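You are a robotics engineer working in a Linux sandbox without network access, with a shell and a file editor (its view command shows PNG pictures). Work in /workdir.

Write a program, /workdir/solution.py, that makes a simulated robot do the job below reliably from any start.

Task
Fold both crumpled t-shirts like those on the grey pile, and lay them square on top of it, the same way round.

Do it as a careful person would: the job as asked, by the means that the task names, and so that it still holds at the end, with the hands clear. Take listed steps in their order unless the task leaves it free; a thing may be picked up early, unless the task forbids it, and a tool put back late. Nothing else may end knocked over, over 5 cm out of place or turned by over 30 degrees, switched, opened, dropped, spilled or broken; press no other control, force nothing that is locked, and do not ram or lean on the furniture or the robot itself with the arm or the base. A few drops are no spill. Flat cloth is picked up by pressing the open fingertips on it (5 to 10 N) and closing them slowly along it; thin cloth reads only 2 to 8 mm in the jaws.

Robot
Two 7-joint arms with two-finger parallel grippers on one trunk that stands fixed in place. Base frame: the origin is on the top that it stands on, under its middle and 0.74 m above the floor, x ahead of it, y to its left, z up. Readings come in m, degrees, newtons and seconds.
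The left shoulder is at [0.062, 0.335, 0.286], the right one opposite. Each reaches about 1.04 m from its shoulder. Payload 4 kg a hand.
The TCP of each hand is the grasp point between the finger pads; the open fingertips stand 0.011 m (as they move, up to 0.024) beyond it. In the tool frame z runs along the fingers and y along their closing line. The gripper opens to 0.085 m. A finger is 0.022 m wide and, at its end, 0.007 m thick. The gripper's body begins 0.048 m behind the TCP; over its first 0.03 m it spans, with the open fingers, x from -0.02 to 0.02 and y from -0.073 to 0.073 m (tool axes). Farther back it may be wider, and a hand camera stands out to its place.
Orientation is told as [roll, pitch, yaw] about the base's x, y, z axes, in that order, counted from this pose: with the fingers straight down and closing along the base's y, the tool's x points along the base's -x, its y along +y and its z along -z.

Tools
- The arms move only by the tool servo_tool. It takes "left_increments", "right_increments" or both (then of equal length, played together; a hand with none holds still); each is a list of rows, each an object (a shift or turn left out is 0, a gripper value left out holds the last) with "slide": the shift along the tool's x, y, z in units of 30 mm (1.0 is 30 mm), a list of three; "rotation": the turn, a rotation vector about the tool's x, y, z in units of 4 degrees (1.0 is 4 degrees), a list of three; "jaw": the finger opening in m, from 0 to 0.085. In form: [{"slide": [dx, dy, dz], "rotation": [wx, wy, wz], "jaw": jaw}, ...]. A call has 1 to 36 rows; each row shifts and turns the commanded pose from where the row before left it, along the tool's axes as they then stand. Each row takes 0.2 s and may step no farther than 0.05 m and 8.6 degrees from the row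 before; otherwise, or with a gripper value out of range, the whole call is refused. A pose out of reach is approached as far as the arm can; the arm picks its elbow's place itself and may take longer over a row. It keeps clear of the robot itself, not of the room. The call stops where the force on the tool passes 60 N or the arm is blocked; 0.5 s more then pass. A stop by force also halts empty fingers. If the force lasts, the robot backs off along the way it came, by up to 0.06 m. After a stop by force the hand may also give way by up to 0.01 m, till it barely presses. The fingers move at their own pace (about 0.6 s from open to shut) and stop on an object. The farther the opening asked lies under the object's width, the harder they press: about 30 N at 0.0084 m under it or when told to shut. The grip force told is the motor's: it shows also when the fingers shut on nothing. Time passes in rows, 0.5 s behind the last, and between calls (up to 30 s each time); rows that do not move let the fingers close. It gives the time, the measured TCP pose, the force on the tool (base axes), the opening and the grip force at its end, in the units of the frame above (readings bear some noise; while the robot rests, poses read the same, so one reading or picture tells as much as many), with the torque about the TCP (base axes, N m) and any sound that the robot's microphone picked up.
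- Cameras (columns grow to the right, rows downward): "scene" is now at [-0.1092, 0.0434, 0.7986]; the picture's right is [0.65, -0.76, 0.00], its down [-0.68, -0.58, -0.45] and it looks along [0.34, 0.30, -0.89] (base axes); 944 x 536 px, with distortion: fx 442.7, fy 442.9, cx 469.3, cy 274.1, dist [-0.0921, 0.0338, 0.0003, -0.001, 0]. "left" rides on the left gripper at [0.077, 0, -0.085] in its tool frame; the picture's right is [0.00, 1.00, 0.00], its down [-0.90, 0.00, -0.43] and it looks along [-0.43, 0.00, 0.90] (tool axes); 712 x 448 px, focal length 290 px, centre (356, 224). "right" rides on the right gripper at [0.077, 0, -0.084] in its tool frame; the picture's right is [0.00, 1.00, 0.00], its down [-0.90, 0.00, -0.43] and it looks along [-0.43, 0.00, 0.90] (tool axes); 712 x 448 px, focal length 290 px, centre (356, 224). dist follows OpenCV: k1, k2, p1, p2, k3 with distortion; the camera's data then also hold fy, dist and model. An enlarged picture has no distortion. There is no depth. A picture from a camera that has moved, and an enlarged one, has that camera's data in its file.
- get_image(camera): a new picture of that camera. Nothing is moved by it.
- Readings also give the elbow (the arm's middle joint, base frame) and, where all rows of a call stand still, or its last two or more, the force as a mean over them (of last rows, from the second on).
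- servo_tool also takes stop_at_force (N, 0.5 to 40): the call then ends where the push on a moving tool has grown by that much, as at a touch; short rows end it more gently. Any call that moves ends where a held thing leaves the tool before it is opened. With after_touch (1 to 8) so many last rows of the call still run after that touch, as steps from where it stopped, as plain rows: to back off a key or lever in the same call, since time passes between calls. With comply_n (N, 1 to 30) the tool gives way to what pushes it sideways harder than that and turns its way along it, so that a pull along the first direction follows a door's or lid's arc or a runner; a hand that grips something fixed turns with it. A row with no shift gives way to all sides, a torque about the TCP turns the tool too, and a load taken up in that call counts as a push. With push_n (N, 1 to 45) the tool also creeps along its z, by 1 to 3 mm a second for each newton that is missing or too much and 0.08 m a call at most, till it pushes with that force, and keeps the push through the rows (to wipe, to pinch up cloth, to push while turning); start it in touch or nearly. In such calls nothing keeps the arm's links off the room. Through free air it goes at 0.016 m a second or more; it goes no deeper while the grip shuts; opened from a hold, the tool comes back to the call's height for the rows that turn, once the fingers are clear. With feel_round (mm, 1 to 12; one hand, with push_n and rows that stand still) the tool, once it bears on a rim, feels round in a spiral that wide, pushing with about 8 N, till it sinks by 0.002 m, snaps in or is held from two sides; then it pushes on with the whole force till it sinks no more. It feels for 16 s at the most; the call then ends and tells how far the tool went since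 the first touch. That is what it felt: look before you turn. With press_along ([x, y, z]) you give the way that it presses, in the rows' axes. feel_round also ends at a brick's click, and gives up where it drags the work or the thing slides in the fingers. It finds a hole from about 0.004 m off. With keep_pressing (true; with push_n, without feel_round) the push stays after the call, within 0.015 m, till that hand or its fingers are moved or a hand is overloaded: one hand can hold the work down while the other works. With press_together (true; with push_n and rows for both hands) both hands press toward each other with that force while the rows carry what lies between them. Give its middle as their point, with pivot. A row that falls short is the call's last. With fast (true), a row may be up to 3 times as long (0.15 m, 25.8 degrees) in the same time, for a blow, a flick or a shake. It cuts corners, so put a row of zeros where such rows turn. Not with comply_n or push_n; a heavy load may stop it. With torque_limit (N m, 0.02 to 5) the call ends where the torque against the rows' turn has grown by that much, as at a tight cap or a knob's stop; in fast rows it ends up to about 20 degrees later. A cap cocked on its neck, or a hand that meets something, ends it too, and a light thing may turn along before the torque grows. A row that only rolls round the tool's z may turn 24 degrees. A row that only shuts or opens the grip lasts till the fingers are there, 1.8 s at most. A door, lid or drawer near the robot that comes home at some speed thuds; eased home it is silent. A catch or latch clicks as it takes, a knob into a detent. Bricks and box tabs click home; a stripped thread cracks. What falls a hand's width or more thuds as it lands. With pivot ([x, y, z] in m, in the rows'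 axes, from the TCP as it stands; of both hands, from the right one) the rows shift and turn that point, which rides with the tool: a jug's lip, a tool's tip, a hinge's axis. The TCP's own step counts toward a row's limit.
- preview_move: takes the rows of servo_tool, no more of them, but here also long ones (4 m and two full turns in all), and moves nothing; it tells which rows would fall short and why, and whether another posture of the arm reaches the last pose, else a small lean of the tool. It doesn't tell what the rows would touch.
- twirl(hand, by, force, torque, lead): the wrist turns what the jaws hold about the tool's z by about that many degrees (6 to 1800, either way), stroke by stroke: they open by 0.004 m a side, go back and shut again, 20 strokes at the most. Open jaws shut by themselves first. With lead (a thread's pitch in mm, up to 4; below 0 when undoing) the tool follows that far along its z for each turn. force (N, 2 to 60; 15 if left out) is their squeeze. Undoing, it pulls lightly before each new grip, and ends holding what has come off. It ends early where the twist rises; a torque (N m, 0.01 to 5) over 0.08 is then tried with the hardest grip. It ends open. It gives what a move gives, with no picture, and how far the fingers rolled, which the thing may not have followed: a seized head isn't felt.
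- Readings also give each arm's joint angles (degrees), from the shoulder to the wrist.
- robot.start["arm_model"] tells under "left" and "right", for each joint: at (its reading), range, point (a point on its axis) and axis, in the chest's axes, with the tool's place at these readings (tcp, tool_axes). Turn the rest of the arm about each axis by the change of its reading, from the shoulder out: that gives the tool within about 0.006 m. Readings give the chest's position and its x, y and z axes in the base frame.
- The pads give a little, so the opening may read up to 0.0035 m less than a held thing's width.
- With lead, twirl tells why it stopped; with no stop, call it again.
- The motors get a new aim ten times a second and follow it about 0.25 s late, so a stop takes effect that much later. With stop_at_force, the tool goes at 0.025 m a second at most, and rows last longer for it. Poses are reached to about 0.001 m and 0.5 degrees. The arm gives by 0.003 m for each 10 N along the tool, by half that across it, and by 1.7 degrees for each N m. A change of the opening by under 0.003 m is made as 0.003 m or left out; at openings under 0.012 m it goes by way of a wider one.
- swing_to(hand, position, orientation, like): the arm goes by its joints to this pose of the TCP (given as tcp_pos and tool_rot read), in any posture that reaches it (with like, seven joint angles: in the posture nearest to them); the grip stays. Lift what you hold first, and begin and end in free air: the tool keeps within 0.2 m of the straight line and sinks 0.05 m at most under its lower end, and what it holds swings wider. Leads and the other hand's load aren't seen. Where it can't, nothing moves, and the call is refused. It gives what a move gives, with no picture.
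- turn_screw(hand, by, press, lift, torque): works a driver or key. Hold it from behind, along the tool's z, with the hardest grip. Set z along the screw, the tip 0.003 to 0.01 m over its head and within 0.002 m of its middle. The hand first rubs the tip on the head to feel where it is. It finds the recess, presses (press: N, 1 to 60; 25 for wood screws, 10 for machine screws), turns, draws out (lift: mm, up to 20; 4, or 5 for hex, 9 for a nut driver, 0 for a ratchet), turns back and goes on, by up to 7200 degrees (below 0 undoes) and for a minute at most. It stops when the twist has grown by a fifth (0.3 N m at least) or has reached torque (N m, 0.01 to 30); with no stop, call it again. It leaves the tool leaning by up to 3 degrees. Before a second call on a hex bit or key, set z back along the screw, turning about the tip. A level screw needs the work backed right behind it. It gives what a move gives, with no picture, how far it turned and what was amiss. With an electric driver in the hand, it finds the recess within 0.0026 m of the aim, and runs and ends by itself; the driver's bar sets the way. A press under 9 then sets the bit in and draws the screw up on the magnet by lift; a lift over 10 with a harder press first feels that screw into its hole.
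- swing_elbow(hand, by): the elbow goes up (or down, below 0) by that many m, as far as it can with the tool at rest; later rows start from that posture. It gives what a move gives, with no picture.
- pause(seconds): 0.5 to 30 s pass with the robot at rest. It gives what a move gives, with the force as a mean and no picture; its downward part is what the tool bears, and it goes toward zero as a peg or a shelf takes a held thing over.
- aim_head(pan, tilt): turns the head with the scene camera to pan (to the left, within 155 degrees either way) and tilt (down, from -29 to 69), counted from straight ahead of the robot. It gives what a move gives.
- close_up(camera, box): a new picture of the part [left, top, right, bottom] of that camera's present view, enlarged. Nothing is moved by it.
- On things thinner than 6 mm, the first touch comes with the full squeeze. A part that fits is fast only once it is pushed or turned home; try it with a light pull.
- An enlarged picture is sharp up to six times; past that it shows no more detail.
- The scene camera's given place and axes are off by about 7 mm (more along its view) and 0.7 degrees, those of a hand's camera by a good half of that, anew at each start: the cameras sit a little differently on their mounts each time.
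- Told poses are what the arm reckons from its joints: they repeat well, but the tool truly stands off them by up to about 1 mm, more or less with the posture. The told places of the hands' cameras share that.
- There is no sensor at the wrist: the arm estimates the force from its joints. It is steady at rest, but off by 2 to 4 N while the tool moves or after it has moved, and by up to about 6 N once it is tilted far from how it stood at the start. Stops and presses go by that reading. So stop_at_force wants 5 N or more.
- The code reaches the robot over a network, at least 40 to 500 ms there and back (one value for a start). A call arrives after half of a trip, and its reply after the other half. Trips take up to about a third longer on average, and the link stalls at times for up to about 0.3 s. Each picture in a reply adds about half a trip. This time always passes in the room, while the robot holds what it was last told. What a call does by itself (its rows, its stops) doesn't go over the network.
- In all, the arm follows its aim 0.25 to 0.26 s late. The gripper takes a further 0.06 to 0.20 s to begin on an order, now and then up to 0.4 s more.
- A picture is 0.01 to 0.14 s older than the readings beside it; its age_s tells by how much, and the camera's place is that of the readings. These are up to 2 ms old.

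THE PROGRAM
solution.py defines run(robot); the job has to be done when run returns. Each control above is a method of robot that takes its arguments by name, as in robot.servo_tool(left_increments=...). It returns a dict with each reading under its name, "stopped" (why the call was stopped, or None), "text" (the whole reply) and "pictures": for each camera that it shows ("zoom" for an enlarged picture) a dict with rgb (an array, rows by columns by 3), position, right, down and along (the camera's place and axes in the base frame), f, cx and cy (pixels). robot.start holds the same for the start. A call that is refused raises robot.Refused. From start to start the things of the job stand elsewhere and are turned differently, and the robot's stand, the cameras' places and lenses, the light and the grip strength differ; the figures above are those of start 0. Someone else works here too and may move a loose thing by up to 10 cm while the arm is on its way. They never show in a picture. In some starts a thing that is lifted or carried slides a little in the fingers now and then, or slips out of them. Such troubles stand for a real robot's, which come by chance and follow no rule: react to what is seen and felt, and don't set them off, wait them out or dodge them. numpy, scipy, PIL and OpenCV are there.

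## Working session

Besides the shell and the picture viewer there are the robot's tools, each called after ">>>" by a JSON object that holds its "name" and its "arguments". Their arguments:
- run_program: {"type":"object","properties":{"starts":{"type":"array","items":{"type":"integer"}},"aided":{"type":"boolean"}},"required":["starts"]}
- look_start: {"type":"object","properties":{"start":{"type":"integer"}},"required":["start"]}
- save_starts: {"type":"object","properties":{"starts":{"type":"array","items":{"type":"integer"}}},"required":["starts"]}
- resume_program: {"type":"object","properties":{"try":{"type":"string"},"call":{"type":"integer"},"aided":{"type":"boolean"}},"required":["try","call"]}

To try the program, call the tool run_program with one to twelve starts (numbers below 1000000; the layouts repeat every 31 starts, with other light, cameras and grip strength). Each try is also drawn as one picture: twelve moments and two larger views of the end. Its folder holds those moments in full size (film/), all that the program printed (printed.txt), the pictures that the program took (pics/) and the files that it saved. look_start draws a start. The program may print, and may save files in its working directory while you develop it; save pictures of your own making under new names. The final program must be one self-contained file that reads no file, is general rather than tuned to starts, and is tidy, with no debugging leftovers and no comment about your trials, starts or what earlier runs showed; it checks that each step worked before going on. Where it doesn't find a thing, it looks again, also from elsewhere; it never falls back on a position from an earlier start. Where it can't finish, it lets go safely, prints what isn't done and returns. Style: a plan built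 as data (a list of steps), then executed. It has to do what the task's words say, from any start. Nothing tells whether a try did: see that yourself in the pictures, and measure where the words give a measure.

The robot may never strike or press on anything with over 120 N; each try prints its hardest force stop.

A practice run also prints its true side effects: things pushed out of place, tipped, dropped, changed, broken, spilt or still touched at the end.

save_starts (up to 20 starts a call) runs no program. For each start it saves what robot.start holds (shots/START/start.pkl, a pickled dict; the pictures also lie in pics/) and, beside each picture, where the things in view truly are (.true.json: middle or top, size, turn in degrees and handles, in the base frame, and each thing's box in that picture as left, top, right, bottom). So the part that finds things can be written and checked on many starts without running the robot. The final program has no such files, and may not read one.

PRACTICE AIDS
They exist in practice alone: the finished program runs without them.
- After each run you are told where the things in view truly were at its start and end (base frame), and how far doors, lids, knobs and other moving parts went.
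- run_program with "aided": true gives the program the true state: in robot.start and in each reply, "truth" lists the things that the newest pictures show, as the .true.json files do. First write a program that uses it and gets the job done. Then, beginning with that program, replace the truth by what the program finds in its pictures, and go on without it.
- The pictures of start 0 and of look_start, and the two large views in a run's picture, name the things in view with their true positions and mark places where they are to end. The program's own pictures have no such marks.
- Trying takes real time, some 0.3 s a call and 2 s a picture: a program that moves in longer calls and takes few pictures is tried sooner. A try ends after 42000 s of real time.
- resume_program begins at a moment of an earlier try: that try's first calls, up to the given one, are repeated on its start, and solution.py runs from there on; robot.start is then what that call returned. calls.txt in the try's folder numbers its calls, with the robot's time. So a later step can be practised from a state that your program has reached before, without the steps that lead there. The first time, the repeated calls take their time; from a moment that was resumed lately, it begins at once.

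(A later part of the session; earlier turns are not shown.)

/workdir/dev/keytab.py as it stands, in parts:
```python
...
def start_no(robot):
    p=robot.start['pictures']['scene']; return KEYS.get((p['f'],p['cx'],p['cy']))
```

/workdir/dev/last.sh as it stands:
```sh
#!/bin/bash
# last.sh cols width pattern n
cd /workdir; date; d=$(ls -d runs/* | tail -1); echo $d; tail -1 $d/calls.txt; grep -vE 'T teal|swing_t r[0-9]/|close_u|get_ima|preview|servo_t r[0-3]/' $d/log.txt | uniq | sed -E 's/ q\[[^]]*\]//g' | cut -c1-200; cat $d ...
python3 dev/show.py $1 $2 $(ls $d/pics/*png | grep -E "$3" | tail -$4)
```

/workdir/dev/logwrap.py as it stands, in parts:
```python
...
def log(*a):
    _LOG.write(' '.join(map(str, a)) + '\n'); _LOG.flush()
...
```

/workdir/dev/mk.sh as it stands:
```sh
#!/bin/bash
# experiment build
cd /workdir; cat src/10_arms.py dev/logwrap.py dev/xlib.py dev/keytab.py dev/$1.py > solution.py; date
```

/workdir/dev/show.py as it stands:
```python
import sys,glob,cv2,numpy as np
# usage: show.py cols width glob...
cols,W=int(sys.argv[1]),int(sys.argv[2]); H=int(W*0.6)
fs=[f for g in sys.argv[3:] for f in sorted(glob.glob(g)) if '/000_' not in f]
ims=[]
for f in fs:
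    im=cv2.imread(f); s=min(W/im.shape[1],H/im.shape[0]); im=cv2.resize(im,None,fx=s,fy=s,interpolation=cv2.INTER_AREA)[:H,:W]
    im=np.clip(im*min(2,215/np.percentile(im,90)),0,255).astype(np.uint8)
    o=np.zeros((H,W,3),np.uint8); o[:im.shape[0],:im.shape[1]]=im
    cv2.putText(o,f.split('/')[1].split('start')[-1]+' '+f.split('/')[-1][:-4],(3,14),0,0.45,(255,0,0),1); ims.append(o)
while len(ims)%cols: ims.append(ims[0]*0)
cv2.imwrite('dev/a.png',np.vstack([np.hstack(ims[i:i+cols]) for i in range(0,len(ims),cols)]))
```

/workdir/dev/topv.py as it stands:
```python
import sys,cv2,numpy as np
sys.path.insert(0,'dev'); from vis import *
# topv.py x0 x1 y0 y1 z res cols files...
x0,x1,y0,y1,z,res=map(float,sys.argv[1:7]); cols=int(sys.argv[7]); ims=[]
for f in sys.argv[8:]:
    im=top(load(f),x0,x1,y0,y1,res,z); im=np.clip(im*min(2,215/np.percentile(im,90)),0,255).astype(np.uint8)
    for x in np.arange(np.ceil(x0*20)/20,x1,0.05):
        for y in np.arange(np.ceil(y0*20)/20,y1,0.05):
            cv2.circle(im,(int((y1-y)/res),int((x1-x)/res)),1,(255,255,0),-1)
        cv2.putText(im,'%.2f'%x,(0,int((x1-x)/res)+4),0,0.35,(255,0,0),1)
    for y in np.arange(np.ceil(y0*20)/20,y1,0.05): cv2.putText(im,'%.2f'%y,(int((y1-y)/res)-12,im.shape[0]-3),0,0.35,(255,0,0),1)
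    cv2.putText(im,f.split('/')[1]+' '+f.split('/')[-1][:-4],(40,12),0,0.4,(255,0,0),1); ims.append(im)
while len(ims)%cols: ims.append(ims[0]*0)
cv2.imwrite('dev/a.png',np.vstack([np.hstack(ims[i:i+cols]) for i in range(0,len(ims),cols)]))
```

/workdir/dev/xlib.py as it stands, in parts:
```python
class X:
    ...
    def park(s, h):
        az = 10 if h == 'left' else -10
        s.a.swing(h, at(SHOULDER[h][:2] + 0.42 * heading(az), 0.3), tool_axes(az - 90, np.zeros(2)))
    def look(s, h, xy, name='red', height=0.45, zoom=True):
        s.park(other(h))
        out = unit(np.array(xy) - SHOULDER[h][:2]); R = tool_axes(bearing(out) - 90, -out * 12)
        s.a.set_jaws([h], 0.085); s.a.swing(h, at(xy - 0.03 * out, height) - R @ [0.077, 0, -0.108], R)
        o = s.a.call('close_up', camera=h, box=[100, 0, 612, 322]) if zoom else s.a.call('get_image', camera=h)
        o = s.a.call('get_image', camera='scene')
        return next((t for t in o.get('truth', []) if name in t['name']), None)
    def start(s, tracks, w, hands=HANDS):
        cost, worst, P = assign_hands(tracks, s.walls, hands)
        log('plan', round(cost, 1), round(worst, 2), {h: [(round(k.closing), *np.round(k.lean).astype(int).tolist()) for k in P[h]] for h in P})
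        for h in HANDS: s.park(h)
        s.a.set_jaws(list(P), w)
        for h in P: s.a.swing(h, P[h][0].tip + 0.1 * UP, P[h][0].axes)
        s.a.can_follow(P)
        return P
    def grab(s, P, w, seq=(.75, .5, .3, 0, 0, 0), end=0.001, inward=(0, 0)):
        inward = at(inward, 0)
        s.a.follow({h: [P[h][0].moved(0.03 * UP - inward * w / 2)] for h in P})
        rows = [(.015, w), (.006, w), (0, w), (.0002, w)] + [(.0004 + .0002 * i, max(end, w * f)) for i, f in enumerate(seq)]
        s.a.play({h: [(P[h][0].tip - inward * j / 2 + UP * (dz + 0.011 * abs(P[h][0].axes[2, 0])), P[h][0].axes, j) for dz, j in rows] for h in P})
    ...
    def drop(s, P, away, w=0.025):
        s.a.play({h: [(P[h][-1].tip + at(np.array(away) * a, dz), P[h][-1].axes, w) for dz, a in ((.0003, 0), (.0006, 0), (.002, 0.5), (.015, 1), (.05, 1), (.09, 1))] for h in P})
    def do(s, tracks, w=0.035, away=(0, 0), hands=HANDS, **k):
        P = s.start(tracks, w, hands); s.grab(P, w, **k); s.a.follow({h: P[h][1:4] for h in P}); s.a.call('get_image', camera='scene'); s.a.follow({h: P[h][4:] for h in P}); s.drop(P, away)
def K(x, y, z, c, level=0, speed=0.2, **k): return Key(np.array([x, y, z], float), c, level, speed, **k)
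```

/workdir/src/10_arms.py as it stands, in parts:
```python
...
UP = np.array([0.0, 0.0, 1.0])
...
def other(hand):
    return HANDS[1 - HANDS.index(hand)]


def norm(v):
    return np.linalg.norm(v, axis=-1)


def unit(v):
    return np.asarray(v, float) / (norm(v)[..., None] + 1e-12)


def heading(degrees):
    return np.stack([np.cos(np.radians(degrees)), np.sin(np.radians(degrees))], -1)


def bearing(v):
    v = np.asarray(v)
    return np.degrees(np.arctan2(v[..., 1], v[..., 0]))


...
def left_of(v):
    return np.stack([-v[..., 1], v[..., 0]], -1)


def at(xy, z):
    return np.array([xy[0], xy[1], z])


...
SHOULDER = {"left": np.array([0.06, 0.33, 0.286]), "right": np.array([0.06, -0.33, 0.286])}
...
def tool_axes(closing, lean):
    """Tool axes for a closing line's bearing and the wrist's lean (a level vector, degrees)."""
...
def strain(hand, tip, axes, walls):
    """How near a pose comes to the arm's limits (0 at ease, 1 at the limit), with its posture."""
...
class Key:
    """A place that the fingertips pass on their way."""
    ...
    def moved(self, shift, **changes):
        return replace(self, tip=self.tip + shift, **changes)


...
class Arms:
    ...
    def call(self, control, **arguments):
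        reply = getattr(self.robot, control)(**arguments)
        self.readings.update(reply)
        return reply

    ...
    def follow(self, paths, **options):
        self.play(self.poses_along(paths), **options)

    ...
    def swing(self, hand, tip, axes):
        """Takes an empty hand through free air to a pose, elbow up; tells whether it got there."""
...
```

View /workdir/dev/a.png

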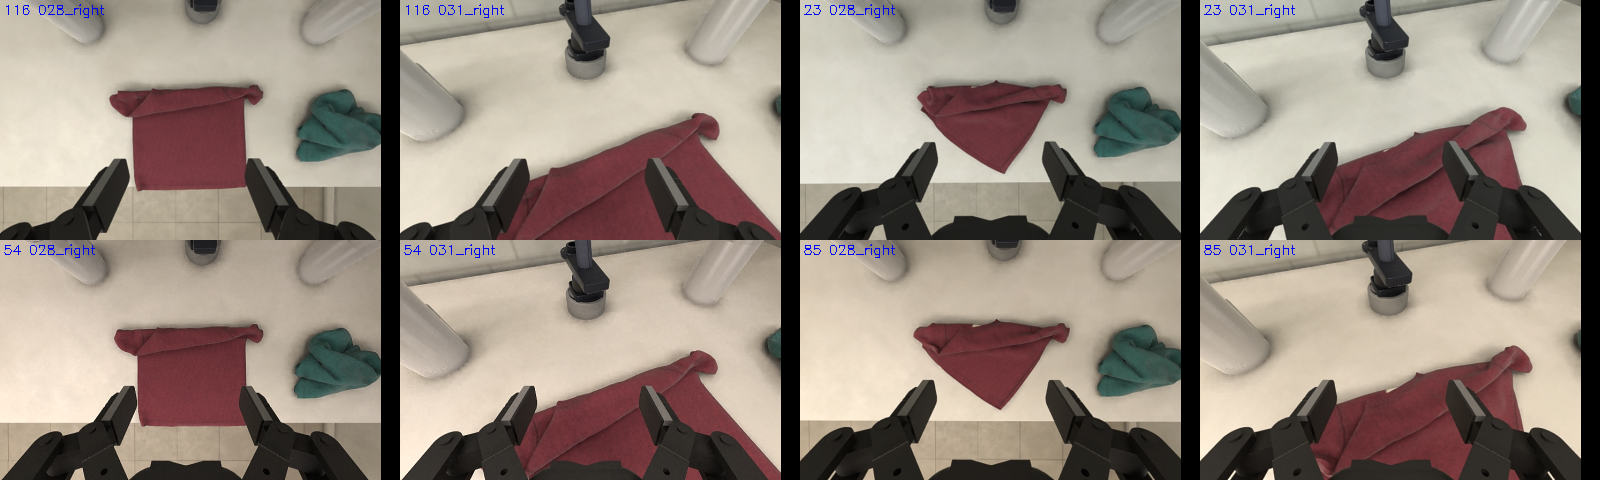

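```bash
cd /workdir; cat dev/keytab.py | cut -c1-300; cat > dev/e14.py <<'E'
def run(robot):
    x=X(robot); a=x.a; n=start_no(robot); D=[]
    def snap(cam):
        o=a.call('get_image',camera=cam); p=o['pictures'][cam]
        D.append((cam,p,{k:v for k,v in a.readings.items() if k not in('pictures','text','arm_model')})); return o
    things={}
    def note(o):
        for t in o.get('truth',[]): things[t['name']]=t
    note(robot.start)
    for pan in (120,0,-120):
        a.call('aim_head',pan=pan,tilt=69); note(snap('scene'))
    a.call('aim_head',pan=0,tilt=60)
    log(things.keys())
    e=heading(45 if n in(1,3,4,5,9,11,12,16,26,29) else 90)
    teal=np.array(things['teal t-shirt']['centre'][:2]); red=np.array(things['red t-shirt']['centre'][:2])
    for xy in (red,teal,teal+0.25*e):
        h='left' if xy[1]>-0.05 else 'right'
        d=norm(xy-SHOULDER[h][:2]); out=unit(xy-SHOULDER[h][:2]); eye=at(SHOULDER[h][:2]+out*np.clip(d,0.4,0.8),0.45)
        for lean in (-20,-30,-10,0):
            R=tool_axes(bearing(out)-90,out*lean)
            tip=eye-R@[0.077,0,-0.108]
            if strain(h,tip,R,[])[0].max()<1: break
        x.park(other(h)); a.swing(h,tip,R); note(snap(h))
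    if n==5:
        p=np.array([0.907,0.647]); ln=-unit(p-SHOULDER['left'][:2])*40
        P=x.start([[K(*p,0.06,-69,1,lean=ln,firm=1),K(*(p-0.45*e),0.06,-69,1,lean=ln,firm=1)]],0.06,['left']); k=P['left'][0]
        a.follow({'left':[k]})
        try: a.follow({'left':[k.moved(-0.03*UP,speed=.012)]},stop_at_force=5)
        except Setback as ex: log(ex)
        k=replace(k,tip=a.tip('left'))
        a.follow({'left':[k.moved(at(-0.4*e,0),speed=.1)]}); a.follow({'left':[k.moved(at(-0.4*e,0.1))]})
        x.look('left',p-0.4*e); snap('left')
    _pickle.dump(D,open('survey.pkl','wb'))
E
dev/mk.sh e14
```

```text
KEYS= {(385.7, 469.3, 274.1): 3, (405.6, 469.3, 274.1): 54, (485.1, 469.3, 274.1): 23, (455.2, 469.3, 274.1): 8, (441.6, 469.3, 274.1): 5, (405.5, 469.3, 274.1): 17, (378.7, 469.3, 274.1): 147, (459.5, 469.3, 274.1): 271, (369.7, 469.3, 274.1): 26, (473.6, 469.3, 274.1): 27, (487.7, 469.3, 274.1): 2
def start_no(robot):
    p=robot.start['pictures']['scene']; return KEYS.get((p['f'],p['cx'],p['cy']))
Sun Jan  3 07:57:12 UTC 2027
```

>>> {"name": "run_program", "arguments": {"starts": [0,1,5,6,7,12,13,18,26,27,29,30], "aided": true}}

```text
start 0: the program ran to its end; ended at 34 s after 16 calls; force stops 0; side effects: none; picture: runs/019_start0/film.png
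truly, at the start (base frame, m): red t-shirt middle [0.301, -0.028, 0.026], its own corners (two of the hem, then the upper outer ends) [[0.284, -0.02, 0.001], [0.316, -0.079, 0.001], [0.336, -0.116, 0.005], [0.238, 0.049, 0.001]], the middle of its top edge [0.297, -0.143, 0.001], 24% lying open; teal t-shirt middle [0.303, 0.621, 0.026], its own corners (two of the hem, then the upper outer ends) [[0.314, 0.605, 0.001], [0.316, 0.672, 0.001], [0.317, 0.715, 0.005], [0.319, 0.523, 0.001]], the middle of its top edge [0.364, 0.718, 0.001], 24% lying open
truly, at the end (base frame, m): red t-shirt middle [0.301, -0.028, 0.026], its own corners (two of the hem, then the upper outer ends) [[0.284, -0.02, 0.001], [0.316, -0.079, 0.001], [0.336, -0.116, 0.005], [0.238, 0.049, 0.001]], the middle of its top edge [0.297, -0.143, 0.001], 24% lying open; teal t-shirt middle [0.303, 0.621, 0.026], its own corners (two of the hem, then the upper outer ends) [[0.314, 0.605, 0.001], [0.316, 0.672, 0.001], [0.317, 0.715, 0.005], [0.319, 0.523, 0.001]], the middle of its top edge [0.364, 0.718, 0.001], 24% lying open; folded grey t-shirt middle [0.279, 0.925, 0.031], turned 91.0 degrees; folded grey t-shirt middle [0.28, 0.933, 0.01], turned 89.0 degrees

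start 1: the program ran to its end; ended at 35 s after 16 calls; force stops 0; side effects: none; picture: runs/019_start1/film.png
truly, at the start (base frame, m): red t-shirt middle [0.108, -0.145, 0.026], its own corners (two of the hem, then the upper outer ends) [[0.107, -0.126, 0.001], [0.068, -0.181, 0.001], [0.043, -0.215, 0.005], [0.149, -0.055, 0.001]], the middle of its top edge [0.003, -0.191, 0.001], 24% lying open; teal t-shirt middle [0.5, 0.221, 0.026], its own corners (two of the hem, then the upper outer ends) [[0.507, 0.203, 0.001], [0.527, 0.267, 0.001], [0.539, 0.307, 0.005], [0.489, 0.122, 0.001]], the middle of its top edge [0.585, 0.298, 0.001], 24% lying open
truly, at the end (base frame, m): red t-shirt middle [0.108, -0.145, 0.026], its own corners (two of the hem, then the upper outer ends) [[0.107, -0.126, 0.001], [0.068, -0.181, 0.001], [0.043, -0.215, 0.005], [0.149, -0.055, 0.001]], the middle of its top edge [0.003, -0.191, 0.001], 24% lying open; teal t-shirt middle [0.5, 0.221, 0.026], its own corners (two of the hem, then the upper outer ends) [[0.507, 0.203, 0.001], [0.527, 0.267, 0.001], [0.539, 0.307, 0.005], [0.489, 0.122, 0.001]], the middle of its top edge [0.585, 0.298, 0.001], 24% lying open; folded grey t-shirt middle [0.71, 0.457, 0.031], turned 46.0 degrees; folded grey t-shirt middle [0.716, 0.462, 0.01], turned 44.0 degrees

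start 5: the program ran to its end; ended at 65 s after 31 calls; force stops 0; side effects: tee pile was pushed out of place; tee pile was pushed out of place; picture: runs/019_start5/film.png
truly, at the start (base frame, m): red t-shirt middle [0.274, 0.08, 0.026], its own corners (two of the hem, then the upper outer ends) [[0.268, 0.098, 0.001], [0.243, 0.036, 0.001], [0.227, -0.003, 0.005], [0.293, 0.177, 0.001]], the middle of its top edge [0.182, 0.01, 0.001], 24% lying open; teal t-shirt middle [0.699, 0.429, 0.026], its own corners (two of the hem, then the upper outer ends) [[0.696, 0.41, 0.001], [0.747, 0.453, 0.001], [0.779, 0.48, 0.005], [0.638, 0.351, 0.001]], the middle of its top edge [0.813, 0.448, 0.001], 24% lying open
truly, at the end (base frame, m): red t-shirt middle [0.274, 0.08, 0.026], its own corners (two of the hem, then the upper outer ends) [[0.268, 0.098, 0.001], [0.243, 0.036, 0.001], [0.227, -0.003, 0.005], [0.293, 0.177, 0.001]], the middle of its top edge [0.182, 0.01, 0.001], 24% lying open; teal t-shirt middle [0.648, 0.383, 0.021], its own corners (two of the hem, then the upper outer ends) [[0.671, 0.391, 0.001], [0.722, 0.43, 0.001], [0.752, 0.452, 0.009], [0.58, 0.346, 0.001]], the middle of its top edge [0.737, 0.27, 0.002], 28% lying open

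start 6: the program ran to its end; ended at 39 s after 16 calls; force stops 0; side effects: none; picture: runs/019_start6/film.png
truly, at the start (base frame, m): red t-shirt middle [0.176, -0.066, 0.026], its own corners (two of the hem, then the upper outer ends) [[0.157, -0.065, 0.001], [0.205, -0.111, 0.001], [0.236, -0.14, 0.005], [0.092, -0.013, 0.001]], the middle of its top edge [0.207, -0.177, 0.001], 24% lying open; teal t-shirt middle [0.208, 0.45, 0.026], its own corners (two of the hem, then the upper outer ends) [[0.218, 0.434, 0.001], [0.226, 0.5, 0.001], [0.23, 0.542, 0.005], [0.216, 0.351, 0.001]], the middle of its top edge [0.277, 0.542, 0.001], 24% lying open; folded grey t-shirt middle [0.179, 0.775, 0.031], turned 91.0 degrees; folded grey t-shirt middle [0.179, 0.783, 0.01], turned 89.0 degrees
truly, at the end (base frame, m): red t-shirt middle [0.176, -0.066, 0.026], its own corners (two of the hem, then the upper outer ends) [[0.157, -0.065, 0.001], [0.205, -0.111, 0.001], [0.236, -0.14, 0.005], [0.092, -0.013, 0.001]], the middle of its top edge [0.207, -0.177, 0.001], 24% lying open; teal t-shirt middle [0.208, 0.45, 0.026], its own corners (two of the hem, then the upper outer ends) [[0.218, 0.434, 0.001], [0.226, 0.5, 0.001], [0.23, 0.542, 0.005], [0.216, 0.351, 0.001]], the middle of its top edge [0.277, 0.542, 0.001], 24% lying open; folded grey t-shirt middle [0.179, 0.775, 0.031], turned 91.0 degrees; folded grey t-shirt middle [0.179, 0.783, 0.01], turned 89.0 degrees

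start 7: the program ran to its end; ended at 41 s after 16 calls; force stops 0; side effects: none; picture: runs/019_start7/film.png
truly, at the start (base frame, m): red t-shirt middle [0.172, -0.002, 0.026], its own corners (two of the hem, then the upper outer ends) [[0.153, 0.001, 0.001], [0.198, -0.048, 0.001], [0.227, -0.079, 0.005], [0.092, 0.057, 0.001]], the middle of its top edge [0.196, -0.114, 0.001], 24% lying open; teal t-shirt middle [0.091, 0.634, 0.026], its own corners (two of the hem, then the upper outer ends) [[0.109, 0.627, 0.001], [0.075, 0.685, 0.001], [0.053, 0.721, 0.005], [0.157, 0.56, 0.001]], the middle of its top edge [0.091, 0.749, 0.001], 24% lying open
truly, at the end (base frame, m): red t-shirt middle [0.172, -0.002, 0.026], its own corners (two of the hem, then the upper outer ends) [[0.153, 0.001, 0.001], [0.198, -0.048, 0.001], [0.227, -0.079, 0.005], [0.092, 0.057, 0.001]], the middle of its top edge [0.196, -0.114, 0.001], 24% lying open; teal t-shirt middle [0.091, 0.634, 0.026], its own corners (two of the hem, then the upper outer ends) [[0.109, 0.627, 0.001], [0.075, 0.685, 0.001], [0.053, 0.721, 0.005], [0.157, 0.56, 0.001]], the middle of its top edge [0.091, 0.749, 0.001], 24% lying open; folded grey t-shirt middle [0.128, 0.925, 0.031], turned 91.0 degrees; folded grey t-shirt middle [0.129, 0.933, 0.01], turned 89.0 degrees

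start 12: the program ran to its end; ended at 37 s after 16 calls; force stops 0; side effects: none; picture: runs/019_start12/film.png
truly, at the start (base frame, m): red t-shirt middle [0.224, -0.011, 0.026], its own corners (two of the hem, then the upper outer ends) [[0.222, 0.008, 0.001], [0.185, -0.047, 0.001], [0.161, -0.082, 0.005], [0.262, 0.081, 0.001]], the middle of its top edge [0.12, -0.06, 0.001], 24% lying open; teal t-shirt middle [0.615, 0.413, 0.026], its own corners (two of the hem, then the upper outer ends) [[0.615, 0.394, 0.001], [0.658, 0.446, 0.001], [0.685, 0.478, 0.005], [0.568, 0.327, 0.001]], the middle of its top edge [0.724, 0.452, 0.001], 24% lying open
truly, at the end (base frame, m): red t-shirt middle [0.224, -0.011, 0.026], its own corners (two of the hem, then the upper outer ends) [[0.222, 0.008, 0.001], [0.185, -0.047, 0.001], [0.161, -0.082, 0.005], [0.262, 0.081, 0.001]], the middle of its top edge [0.12, -0.06, 0.001], 24% lying open; teal t-shirt middle [0.615, 0.413, 0.026], its own corners (two of the hem, then the upper outer ends) [[0.615, 0.394, 0.001], [0.658, 0.446, 0.001], [0.685, 0.478, 0.005], [0.568, 0.327, 0.001]], the middle of its top edge [0.724, 0.452, 0.001], 24% lying open; folded grey t-shirt middle [0.851, 0.598, 0.031], turned 46.0 degrees; folded grey t-shirt middle [0.858, 0.603, 0.01], turned 44.0 degrees

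start 13: the program ran to its end; ended at 40 s after 16 calls; force stops 0; side effects: none; picture: runs/019_start13/film.png
truly, at the start (base frame, m): red t-shirt middle [0.258, -0.068, 0.026], its own corners (two of the hem, then the upper outer ends) [[0.24, -0.063, 0.001], [0.28, -0.117, 0.001], [0.306, -0.15, 0.005], [0.184, -0.003, 0.001]], the middle of its top edge [0.272, -0.182, 0.001], 24% lying open; teal t-shirt middle [0.182, 0.589, 0.026], its own corners (two of the hem, then the upper outer ends) [[0.194, 0.575, 0.001], [0.192, 0.642, 0.001], [0.19, 0.684, 0.005], [0.204, 0.493, 0.001]], the middle of its top edge [0.237, 0.69, 0.001], 24% lying open
truly, at the end (base frame, m): red t-shirt middle [0.258, -0.068, 0.026], its own corners (two of the hem, then the upper outer ends) [[0.24, -0.063, 0.001], [0.28, -0.117, 0.001], [0.306, -0.15, 0.005], [0.184, -0.003, 0.001]], the middle of its top edge [0.272, -0.182, 0.001], 24% lying open; teal t-shirt middle [0.182, 0.589, 0.026], its own corners (two of the hem, then the upper outer ends) [[0.194, 0.575, 0.001], [0.192, 0.642, 0.001], [0.19, 0.684, 0.005], [0.204, 0.493, 0.001]], the middle of its top edge [0.237, 0.69, 0.001], 24% lying open; folded grey t-shirt middle [0.229, 0.875, 0.031], turned 91.0 degrees; folded grey t-shirt middle [0.23, 0.883, 0.01], turned 89.0 degrees

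start 18: the program ran to its end; ended at 37 s after 16 calls; force stops 0; side effects: none; picture: runs/019_start18/film.png
truly, at the start (base frame, m): red t-shirt middle [0.31, -0.684, 0.026], its own corners (two of the hem, then the upper outer ends) [[0.291, -0.684, 0.001], [0.344, -0.725, 0.001], [0.378, -0.75, 0.005], [0.22, -0.641, 0.001]], the middle of its top edge [0.353, -0.79, 0.001], 24% lying open; teal t-shirt middle [0.338, -0.014, 0.026], its own corners (two of the hem, then the upper outer ends) [[0.349, -0.03, 0.001], [0.355, 0.037, 0.001], [0.358, 0.079, 0.005], [0.349, -0.113, 0.001]], the middle of its top edge [0.406, 0.079, 0.001], 24% lying open
truly, at the end (base frame, m): red t-shirt middle [0.31, -0.684, 0.026], its own corners (two of the hem, then the upper outer ends) [[0.291, -0.684, 0.001], [0.344, -0.725, 0.001], [0.378, -0.75, 0.005], [0.22, -0.641, 0.001]], the middle of its top edge [0.353, -0.79, 0.001], 24% lying open; teal t-shirt middle [0.338, -0.014, 0.026], its own corners (two of the hem, then the upper outer ends) [[0.349, -0.03, 0.001], [0.355, 0.037, 0.001], [0.358, 0.079, 0.005], [0.349, -0.113, 0.001]], the middle of its top edge [0.406, 0.079, 0.001], 24% lying open; folded grey t-shirt middle [0.329, 0.275, 0.031], turned 91.0 degrees; folded grey t-shirt middle [0.33, 0.284, 0.01], turned 89.0 degrees

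start 26: the program ran to its end; ended at 38 s after 16 calls; force stops 0; side effects: none; picture: runs/019_start26/film.png
truly, at the start (base frame, m): red t-shirt middle [0.172, -0.012, 0.026], its own corners (two of the hem, then the upper outer ends) [[0.158, 0.001, 0.001], [0.168, -0.066, 0.001], [0.175, -0.107, 0.005], [0.137, 0.081, 0.001]], the middle of its top edge [0.13, -0.119, 0.001], 24% lying open; teal t-shirt middle [0.638, 0.375, 0.026], its own corners (two of the hem, then the upper outer ends) [[0.637, 0.356, 0.001], [0.682, 0.406, 0.001], [0.709, 0.438, 0.005], [0.589, 0.289, 0.001]], the middle of its top edge [0.748, 0.411, 0.001], 24% lying open
truly, at the end (base frame, m): red t-shirt middle [0.172, -0.012, 0.026], its own corners (two of the hem, then the upper outer ends) [[0.158, 0.001, 0.001], [0.168, -0.066, 0.001], [0.175, -0.107, 0.005], [0.137, 0.081, 0.001]], the middle of its top edge [0.13, -0.119, 0.001], 24% lying open; teal t-shirt middle [0.638, 0.375, 0.026], its own corners (two of the hem, then the upper outer ends) [[0.637, 0.356, 0.001], [0.682, 0.406, 0.001], [0.709, 0.438, 0.005], [0.589, 0.289, 0.001]], the middle of its top edge [0.748, 0.411, 0.001], 24% lying open; folded grey t-shirt middle [0.851, 0.598, 0.031], turned 46.0 degrees; folded grey t-shirt middle [0.858, 0.603, 0.01], turned 44.0 degrees

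start 27: the program ran to its end; ended at 39 s after 16 calls; force stops 0; side effects: none; picture: runs/019_start27/film.png
truly, at the start (base frame, m): red t-shirt middle [0.296, -0.739, 0.026], its own corners (two of the hem, then the upper outer ends) [[0.281, -0.728, 0.001], [0.297, -0.793, 0.001], [0.308, -0.834, 0.005], [0.253, -0.65, 0.001]], the middle of its top edge [0.264, -0.85, 0.001], 24% lying open; teal t-shirt middle [0.348, -0.12, 0.026], its own corners (two of the hem, then the upper outer ends) [[0.363, -0.132, 0.001], [0.348, -0.067, 0.001], [0.338, -0.026, 0.005], [0.388, -0.211, 0.001]], the middle of its top edge [0.383, -0.011, 0.001], 24% lying open; folded grey t-shirt middle [0.329, 0.175, 0.031], turned 91.0 degrees; folded grey t-shirt middle [0.33, 0.184, 0.01], turned 89.0 degrees
truly, at the end (base frame, m): red t-shirt middle [0.296, -0.739, 0.026], its own corners (two of the hem, then the upper outer ends) [[0.281, -0.728, 0.001], [0.297, -0.793, 0.001], [0.308, -0.834, 0.005], [0.253, -0.65, 0.001]], the middle of its top edge [0.264, -0.85, 0.001], 24% lying open; teal t-shirt middle [0.348, -0.12, 0.026], its own corners (two of the hem, then the upper outer ends) [[0.363, -0.132, 0.001], [0.348, -0.067, 0.001], [0.338, -0.026, 0.005], [0.388, -0.211, 0.001]], the middle of its top edge [0.383, -0.011, 0.001], 24% lying open; folded grey t-shirt middle [0.329, 0.175, 0.031], turned 91.0 degrees; folded grey t-shirt middle [0.33, 0.184, 0.01], turned 89.0 degrees

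start 29: the program ran to its end; ended at 43 s after 16 calls; force stops 0; side effects: none; picture: runs/019_start29/film.png
truly, at the start (base frame, m): red t-shirt middle [0.098, -0.134, 0.026], its own corners (two of the hem, then the upper outer ends) [[0.094, -0.116, 0.001], [0.064, -0.176, 0.001], [0.046, -0.214, 0.005], [0.123, -0.039, 0.001]], the middle of its top edge [0.002, -0.198, 0.001], 24% lying open; teal t-shirt middle [0.59, 0.272, 0.026], its own corners (two of the hem, then the upper outer ends) [[0.587, 0.254, 0.001], [0.636, 0.299, 0.001], [0.666, 0.329, 0.005], [0.532, 0.192, 0.001]], the middle of its top edge [0.702, 0.298, 0.001], 23% lying open
truly, at the end (base frame, m): red t-shirt middle [0.098, -0.134, 0.026], its own corners (two of the hem, then the upper outer ends) [[0.094, -0.116, 0.001], [0.064, -0.176, 0.001], [0.046, -0.214, 0.005], [0.123, -0.039, 0.001]], the middle of its top edge [0.002, -0.198, 0.001], 24% lying open; teal t-shirt middle [0.59, 0.272, 0.026], its own corners (two of the hem, then the upper outer ends) [[0.587, 0.254, 0.001], [0.636, 0.299, 0.001], [0.666, 0.329, 0.005], [0.532, 0.192, 0.001]], the middle of its top edge [0.702, 0.298, 0.001], 23% lying open; folded grey t-shirt middle [0.781, 0.528, 0.031], turned 46.0 degrees; folded grey t-shirt middle [0.787, 0.533, 0.01], turned 44.0 degrees

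start 30: the program ran to its end; ended at 40 s after 16 calls; force stops 0; side effects: none; picture: runs/019_start30/film.png
truly, at the start (base frame, m): red t-shirt middle [0.216, -0.677, 0.026], its own corners (two of the hem, then the upper outer ends) [[0.197, -0.678, 0.001], [0.251, -0.718, 0.001], [0.285, -0.743, 0.005], [0.127, -0.634, 0.001]], the middle of its top edge [0.261, -0.783, 0.001], 24% lying open; teal t-shirt middle [0.285, -0.056, 0.026], its own corners (two of the hem, then the upper outer ends) [[0.297, -0.07, 0.001], [0.297, -0.003, 0.001], [0.296, 0.039, 0.005], [0.305, -0.153, 0.001]], the middle of its top edge [0.343, 0.044, 0.001], 24% lying open
truly, at the end (base frame, m): red t-shirt middle [0.216, -0.677, 0.026], its own corners (two of the hem, then the upper outer ends) [[0.197, -0.678, 0.001], [0.251, -0.718, 0.001], [0.285, -0.743, 0.005], [0.127, -0.634, 0.001]], the middle of its top edge [0.261, -0.783, 0.001], 24% lying open; teal t-shirt middle [0.285, -0.056, 0.026], its own corners (two of the hem, then the upper outer ends) [[0.297, -0.07, 0.001], [0.297, -0.003, 0.001], [0.296, 0.039, 0.005], [0.305, -0.153, 0.001]], the middle of its top edge [0.343, 0.044, 0.001], 24% lying open; folded grey t-shirt middle [0.279, 0.225, 0.031], turned 91.0 degrees; folded grey t-shirt middle [0.28, 0.233, 0.01], turned 89.0 degrees
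```

```bash
cd /workdir
grep -E 'servo|plan|REF' runs/019_start5/log.txt | sed -E 's/ q\[[^]]*\]//g; s/stopped in row.*got/STOP/' | cut -c1-200; grep -hE 'REF|stopped|!!' runs/019*/log.txt | cut -c1-200; python3 dev/show.py 4 400 $(ls runs/019_start5/pics/*png | tail -9) $(ls runs/019_start27/pics/*png | tail -6) runs/019_start5/film/$(ls runs/019_start5/film | tail -1)
```

```text
plan 4.2 1.14 {'left': [(-69, -37, -14), (-69, -36, -14)]}
[19] servo_t r1/30 t41.8  l1: [0.474 0.403 0.3  ] F[ 0 -1  0] w0.0605
[22] servo_t r1/34 t47.0  l3: [0.908 0.647 0.063] F[ 1 -1  1] w0.0605
[23] servo_t r2/36 t49.8 STOP l13: [0.907 0.647 0.043] F[ 0 -2  0] w0.0605
[24] servo_t r22/58 t54.7  l21: [0.624 0.363 0.042] F[ 0 -2  0] w0.0605
[25] servo_t r8/66 t56.3  l3: [0.624 0.363 0.143] F[ 2 -1 -2] w0.0605
[27] servo_t r1/67 t58.5  l1: [0.624 0.363 0.142] F[ 2 -2 -3] w0.0851
[23] servo_t r2/36 t49.8 stopped in row 10 (left hand): the force on the tool changed by as much as was asked; the commanded pose now lies on the row's line, as far along as the tool got l13: [0.907 0
stopped in row 10 (left hand): the force on the tool changed by as much as was asked; the commanded pose now lies on the row's line, as far along as the tool got
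```

View /workdir/dev/a.png

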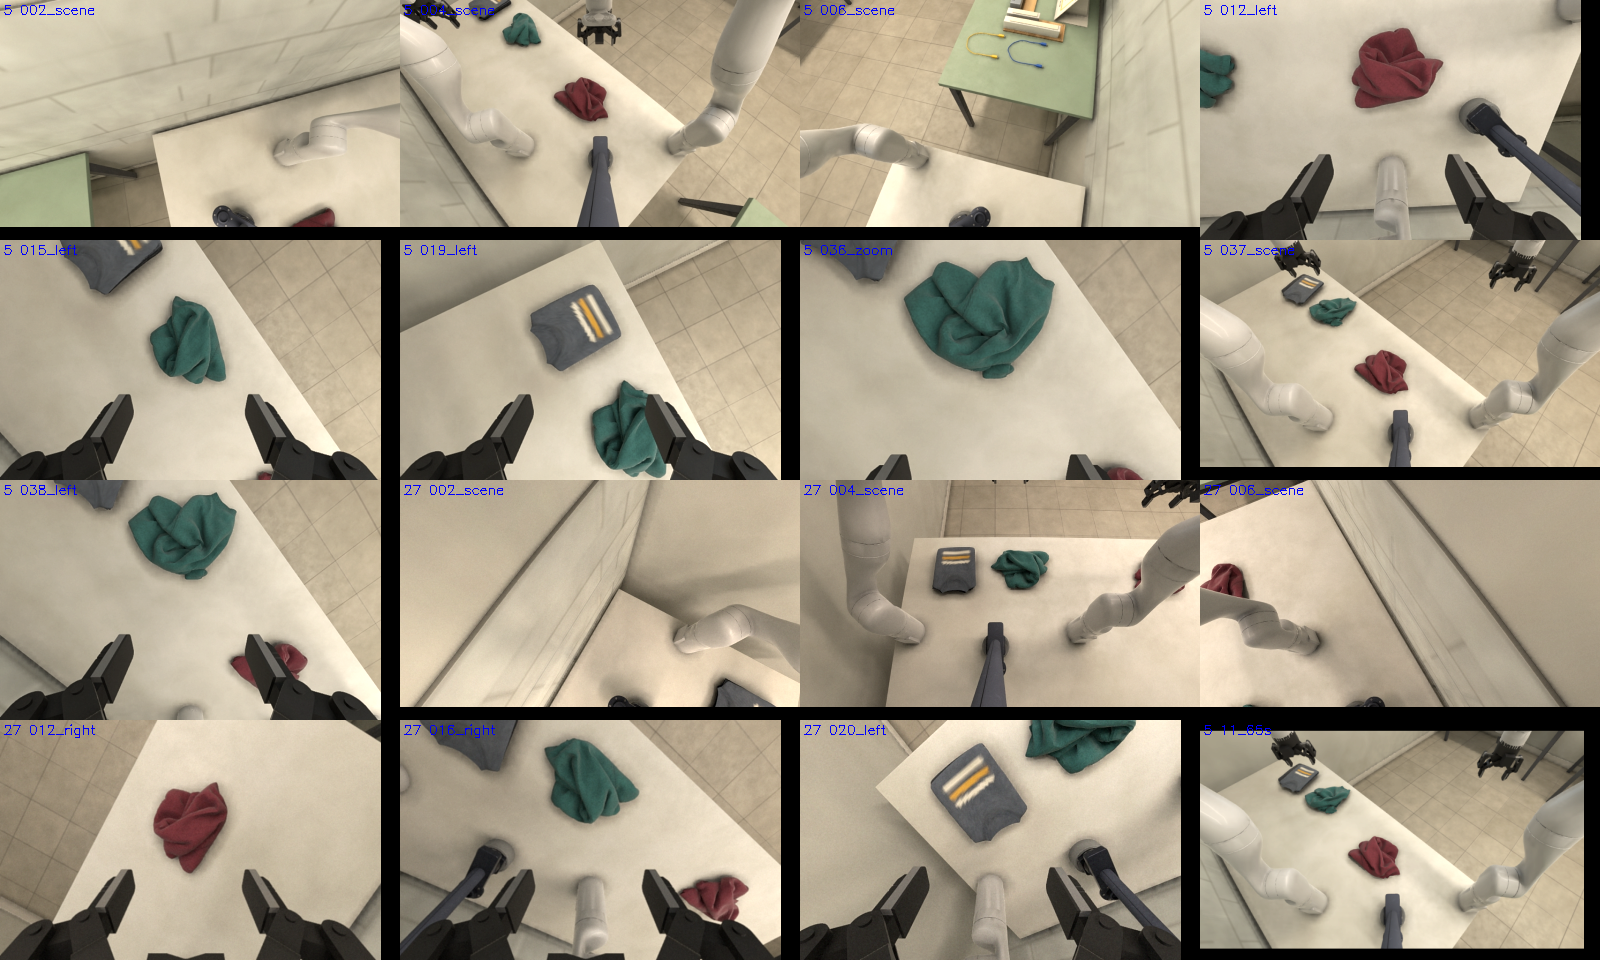

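```bash
cd /workdir; cat > dev/e15.py <<'E'
def run(robot):
    x=X(robot); a=x.a
    P=x.start([[K(0.135,y,0.0055,90,1),K(0.05,y,0.0055,90,1,speed=.08)] for y in(-0.125,0.125)],0.04)
    a.follow({h:P[h]+[P[h][-1].moved(0.1*UP,speed=.2)] for h in P})
    x.look('right',(0.3,0))
    o=np.array([0.085,0.001]); u=unit(np.array([0.46,-0.015])-o); v=left_of(u)
    for sg,H in ((-1,.155),(1,.13)):
        out=sg*v
        tr=[[Key(at(o+u*al+out*(b-d),z),bearing(v),lv,sp) for d,z,lv,sp in
             ((0,0,1,.1),(.35*H,.7*H,0,.15),(H,H+.01,0,.15),(.5*H,.35*H,0,.12),(.025,.025,0,.1),(0,.012,0.3,.06))] for al,b in ((0.015,0.068),(0.33,0.078))]
        x.do(tr,w=0.03,away=out*0.012,end=0.001)
        x.look('right',(0.3,0))
    tr=[[Key(at(o+u*(0.16+d)+v*b,z),bearing(u),lv,sp) for d,z,lv,sp in
             ((0,-0.001,1,.1),(0,.12,0,.15),(.1,.28,0,.15),(.2,.28,0,.1),(.2,.22,0,.08),(.16,.165,0,.12),(.04,.045,0,.12),(-.02,.02,0.3,.06))] for b in (-0.062,0.062)]
    P=x.start(tr,0.045); x.grab(P,0.045,end=0.001)
    a.follow({h:P[h][1:4] for h in P}); a.call('close_up',camera='scene',box=[300,50,700,280])
    a.follow({h:P[h][4:] for h in P}); x.drop(P,-u*0.012)
    x.look('right',(0.3,0))
E
dev/mk.sh e15
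```

```text
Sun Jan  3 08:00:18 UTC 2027
```

>>> {"name": "resume_program", "arguments": {"try": "010_start54", "call": 35, "aided": true}}

```text
start 54: the program ran to its end; ended at 291 s after 63 calls; force stops 0; side effects: none; picture: runs/020_start54/film.png
truly, at the start (base frame, m): red t-shirt middle [0.291, -0.217, 0.026], its own corners (two of the hem, then the upper outer ends) [[0.273, -0.212, 0.001], [0.313, -0.265, 0.001], [0.34, -0.299, 0.005], [0.216, -0.152, 0.001]], the middle of its top edge [0.305, -0.331, 0.001], 24% lying open; teal t-shirt middle [0.348, 0.378, 0.026], its own corners (two of the hem, then the upper outer ends) [[0.366, 0.37, 0.001], [0.335, 0.429, 0.001], [0.315, 0.467, 0.005], [0.411, 0.301, 0.001]], the middle of its top edge [0.354, 0.493, 0.001], 24% lying open
truly, at the end (base frame, m): red t-shirt middle [0.297, -0.021, 0.021], its own corners (two of the hem, then the upper outer ends) [[0.305, -0.018, 0.002], [0.387, -0.138, 0.018], [0.309, 0.03, 0.022], [0.267, 0.124, 0.006]], the middle of its top edge [0.338, -0.03, 0.046], 24% lying open; teal t-shirt middle [0.348, 0.378, 0.026], its own corners (two of the hem, then the upper outer ends) [[0.366, 0.37, 0.001], [0.335, 0.429, 0.001], [0.315, 0.467, 0.005], [0.411, 0.301, 0.001]], the middle of its top edge [0.354, 0.493, 0.001], 24% lying open; folded grey t-shirt middle [0.329, 0.675, 0.031], turned 91.0 degrees; folded grey t-shirt middle [0.329, 0.684, 0.01], turned 89.0 degrees
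```

```bash
cd /workdir; dev/last.sh 2 700 'zoom' 2 | grep -v 'T red';  python3 dev/topv.py 0.03 0.55 -0.25 0.25 0.012 0.001 3 $(ls runs/020_start54/pics/*zoom.png)
```

```text
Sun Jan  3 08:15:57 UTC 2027
runs/020_start54
98 290.9 s get_image
plan 1.6 0.37 {'left': [(270, 32, 0), (270, 36, 0)], 'right': [(90, -15, 0), (90, -8, 0)]}
[7] servo_t r15/28 t135.4  l12: [ 0.05  -0.125  0.106] F[ 1 -1 -1] w0.04 r12: [0.05  0.125 0.106] F[-1  1 -1] w0.0405
[8] swing_t r15/43 t139.7  l0: [0.474 0.404 0.3  ] F[ 1 -3  0] w0.0395
[9] servo_t r5/48 t140.9  r1: [0.05  0.125 0.105] F[-1  2 -1] w0.0853
[10] swing_t r16/63 t145.3  r0: [ 0.251 -0.067  0.328] F[0 2 0] w0.0853
plan 4.9 0.69 {'left': [(268, 31, -2), (268, 31, -4), (268, 29, -3), (268, 36, -4), (268, 35, -4), (268, 34, -3)], 'right': [(268, 2, 0), (268, 3, 0), (268, 4, 0), (268, 8, 0), (268, 7, 0), (268, 7, 0
[14] swing_t r13/83 t150.5  r0: [ 0.474 -0.403  0.3  ] F[0 2 0] w0.0853
[15] servo_t r5/88 t151.8  l1: [0.474 0.403 0.3  ] F[ 0 -2  1] w0.0295 r1: [ 0.474 -0.403  0.3  ] F[0 2 0] w0.0307
[16] swing_t r14/102 t155.8  l0: [ 0.097 -0.067  0.1  ] F[-1 -1  1] w0.0295
[17] swing_t r13/116 t159.3  r0: [ 0.412 -0.091  0.1  ] F[0 2 0] w0.0307
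[19] servo_t r6/122 t160.9  l4: [ 0.097 -0.067  0.03 ] F[-1  0  0] w0.0295 r4: [ 0.411 -0.091  0.03 ] F[1 1 0] w0.0307
[20] servo_t r90/212 t173.7  l10: [ 0.097 -0.068  0.008] F[ 0 -1  1] w0.0035 r10: [ 0.412 -0.092  0.001] F[1 1 1] w0.002
[21] servo_t r29/242 t177.3  l14: [0.101 0.01  0.055] F[0 0 0] w0.0032 r14: [ 0.415 -0.014  0.054] F[0 1 1] w0.002
[23] servo_t r19/263 t179.6  l7: [ 0.097 -0.067  0.013] F[0 1 0] w0.0035 r7: [ 0.411 -0.092  0.012] F[1 1 0] w0.002
[24] servo_t r18/281 t182.5  l6: [ 0.097 -0.079  0.103] F[-2  0  0] w0.0253 r6: [ 0.411 -0.103  0.101] F[0 1 1] w0.0253
[25] swing_t r21/302 t186.7  l0: [0.474 0.403 0.3  ] F[ 1 -2  0] w0.0253
[26] servo_t r9/311 t188.6  r1: [ 0.411 -0.103  0.101] F[0 1 1] w0.0853
[27] swing_t r15/326 t191.3  r0: [ 0.252 -0.067  0.328] F[1 1 0] w0.0853
plan 5.3 0.64 {'right': [(268, 30, -1), (268, 32, 1), (268, 32, 1), (268, 35, 2), (268, 34, 1), (268, 33, 1)], 'left': [(268, 2, 0), (268, 3, 0), (268, 4, -1), (268, 7, -1), (268, 6, -1), (268, 6, 0)]
[31] swing_t r20/355 t196.5  r0: [ 0.474 -0.403  0.299] F[0 2 0] w0.0853
[32] servo_t r6/361 t197.8  l1: [0.474 0.403 0.3  ] F[ 1 -1  0] w0.0305 r1: [ 0.474 -0.403  0.3  ] F[1 2 0] w0.0305
[33] swing_t r20/381 t201.8  r0: [0.103 0.068 0.099] F[1 2 1] w0.0305
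[34] swing_t r14/394 t204.6  l0: [0.418 0.065 0.1  ] F[-1  0  0] w0.0305
[36] servo_t r11/406 t206.9  l4: [0.419 0.065 0.03 ] F[-1 -1  0] w0.0305 r4: [0.103 0.068 0.03 ] F[1 1 1] w0.0305
[37] servo_t r23/429 t210.7  l10: [0.418 0.065 0.002] F[0 0 1] w0.0 r10: [0.103 0.069 0.008] F[1 0 4] w0.0027
[38] servo_t r25/454 t214.0  l13: [0.416 0.    0.045] F[ 0 -1  1] w0.0 r13: [0.1   0.004 0.045] F[1 1 0] w0.0027
[40] servo_t r16/473 t216.0  l6: [0.418 0.065 0.012] F[ 0 -1  0] w0.0 r6: [0.103 0.068 0.012] F[1 2 2] w0.0027
[41] servo_t r16/489 t219.0  l6: [0.418 0.077 0.101] F[ 0 -1  1] w0.0248 r6: [0.104 0.08  0.102] F[1 1 1] w0.0248
[42] swing_t r11/500 t221.7  l0: [0.473 0.403 0.299] F[ 2 -3 -1] w0.0248
[43] servo_t r6/506 t223.2  r1: [0.104 0.08  0.102] F[1 1 1] w0.0848
[44] swing_t r12/518 t226.2  r0: [ 0.251 -0.067  0.328] F[0 2 0] w0.0848
plan 1.7 0.26 {'right': [(178, 0, -8), (178, 5, -10), (178, 9, -10), (178, 5, -11), (178, 4, -11), (178, 4, -11), (178, 2, -10), (178, 2, -8)], 'left': [(-2, 1, 10), (-2, 5, 12), (-2, 8, 12), (-2, 5, 
[48] swing_t r15/542 t231.8  r0: [ 0.473 -0.403  0.3  ] F[0 1 0] w0.0848
[49] servo_t r7/548 t233.0  l1: [0.473 0.403 0.299] F[ 1 -1  0] w0.0447 r1: [ 0.473 -0.403  0.3  ] F[0 1 0] w0.0447
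[50] swing_t r35/583 t240.4  r0: [ 0.242 -0.069  0.098] F[0 2 0] w0.0447
[51] swing_t r33/616 t247.3  l0: [0.248 0.056 0.099] F[1 0 0] w0.0447
[53] servo_t r11/627 t249.7  l4: [0.248 0.056 0.03 ] F[1 0 0] w0.0447 r4: [ 0.242 -0.068  0.028] F[1 0 0] w0.0447
[54] servo_t r162/789 t262.9  l10: [0.249 0.055 0.004] F[ 1 -1  5] w0.0045 r10: [ 0.243 -0.067  0.006] F[ 0  2 12] w0.0067
[55] servo_t r41/830 t267.1  l18: [0.448 0.048 0.28 ] F[0 0 0] w0.004 r18: [ 0.442 -0.077  0.279] F[0 2 0] w0.0055
[57] servo_t r49/882 t272.2  l21: [0.228 0.057 0.021] F[ 1 -2  1] w0.004 r21: [ 0.223 -0.068  0.02 ] F[0 1 1] w0.0055
[58] servo_t r17/899 t274.6  l6: [0.217 0.058 0.111] F[ 2 -2 -1] w0.0253 r6: [ 0.211 -0.067  0.109] F[0 1 0] w0.0245
```

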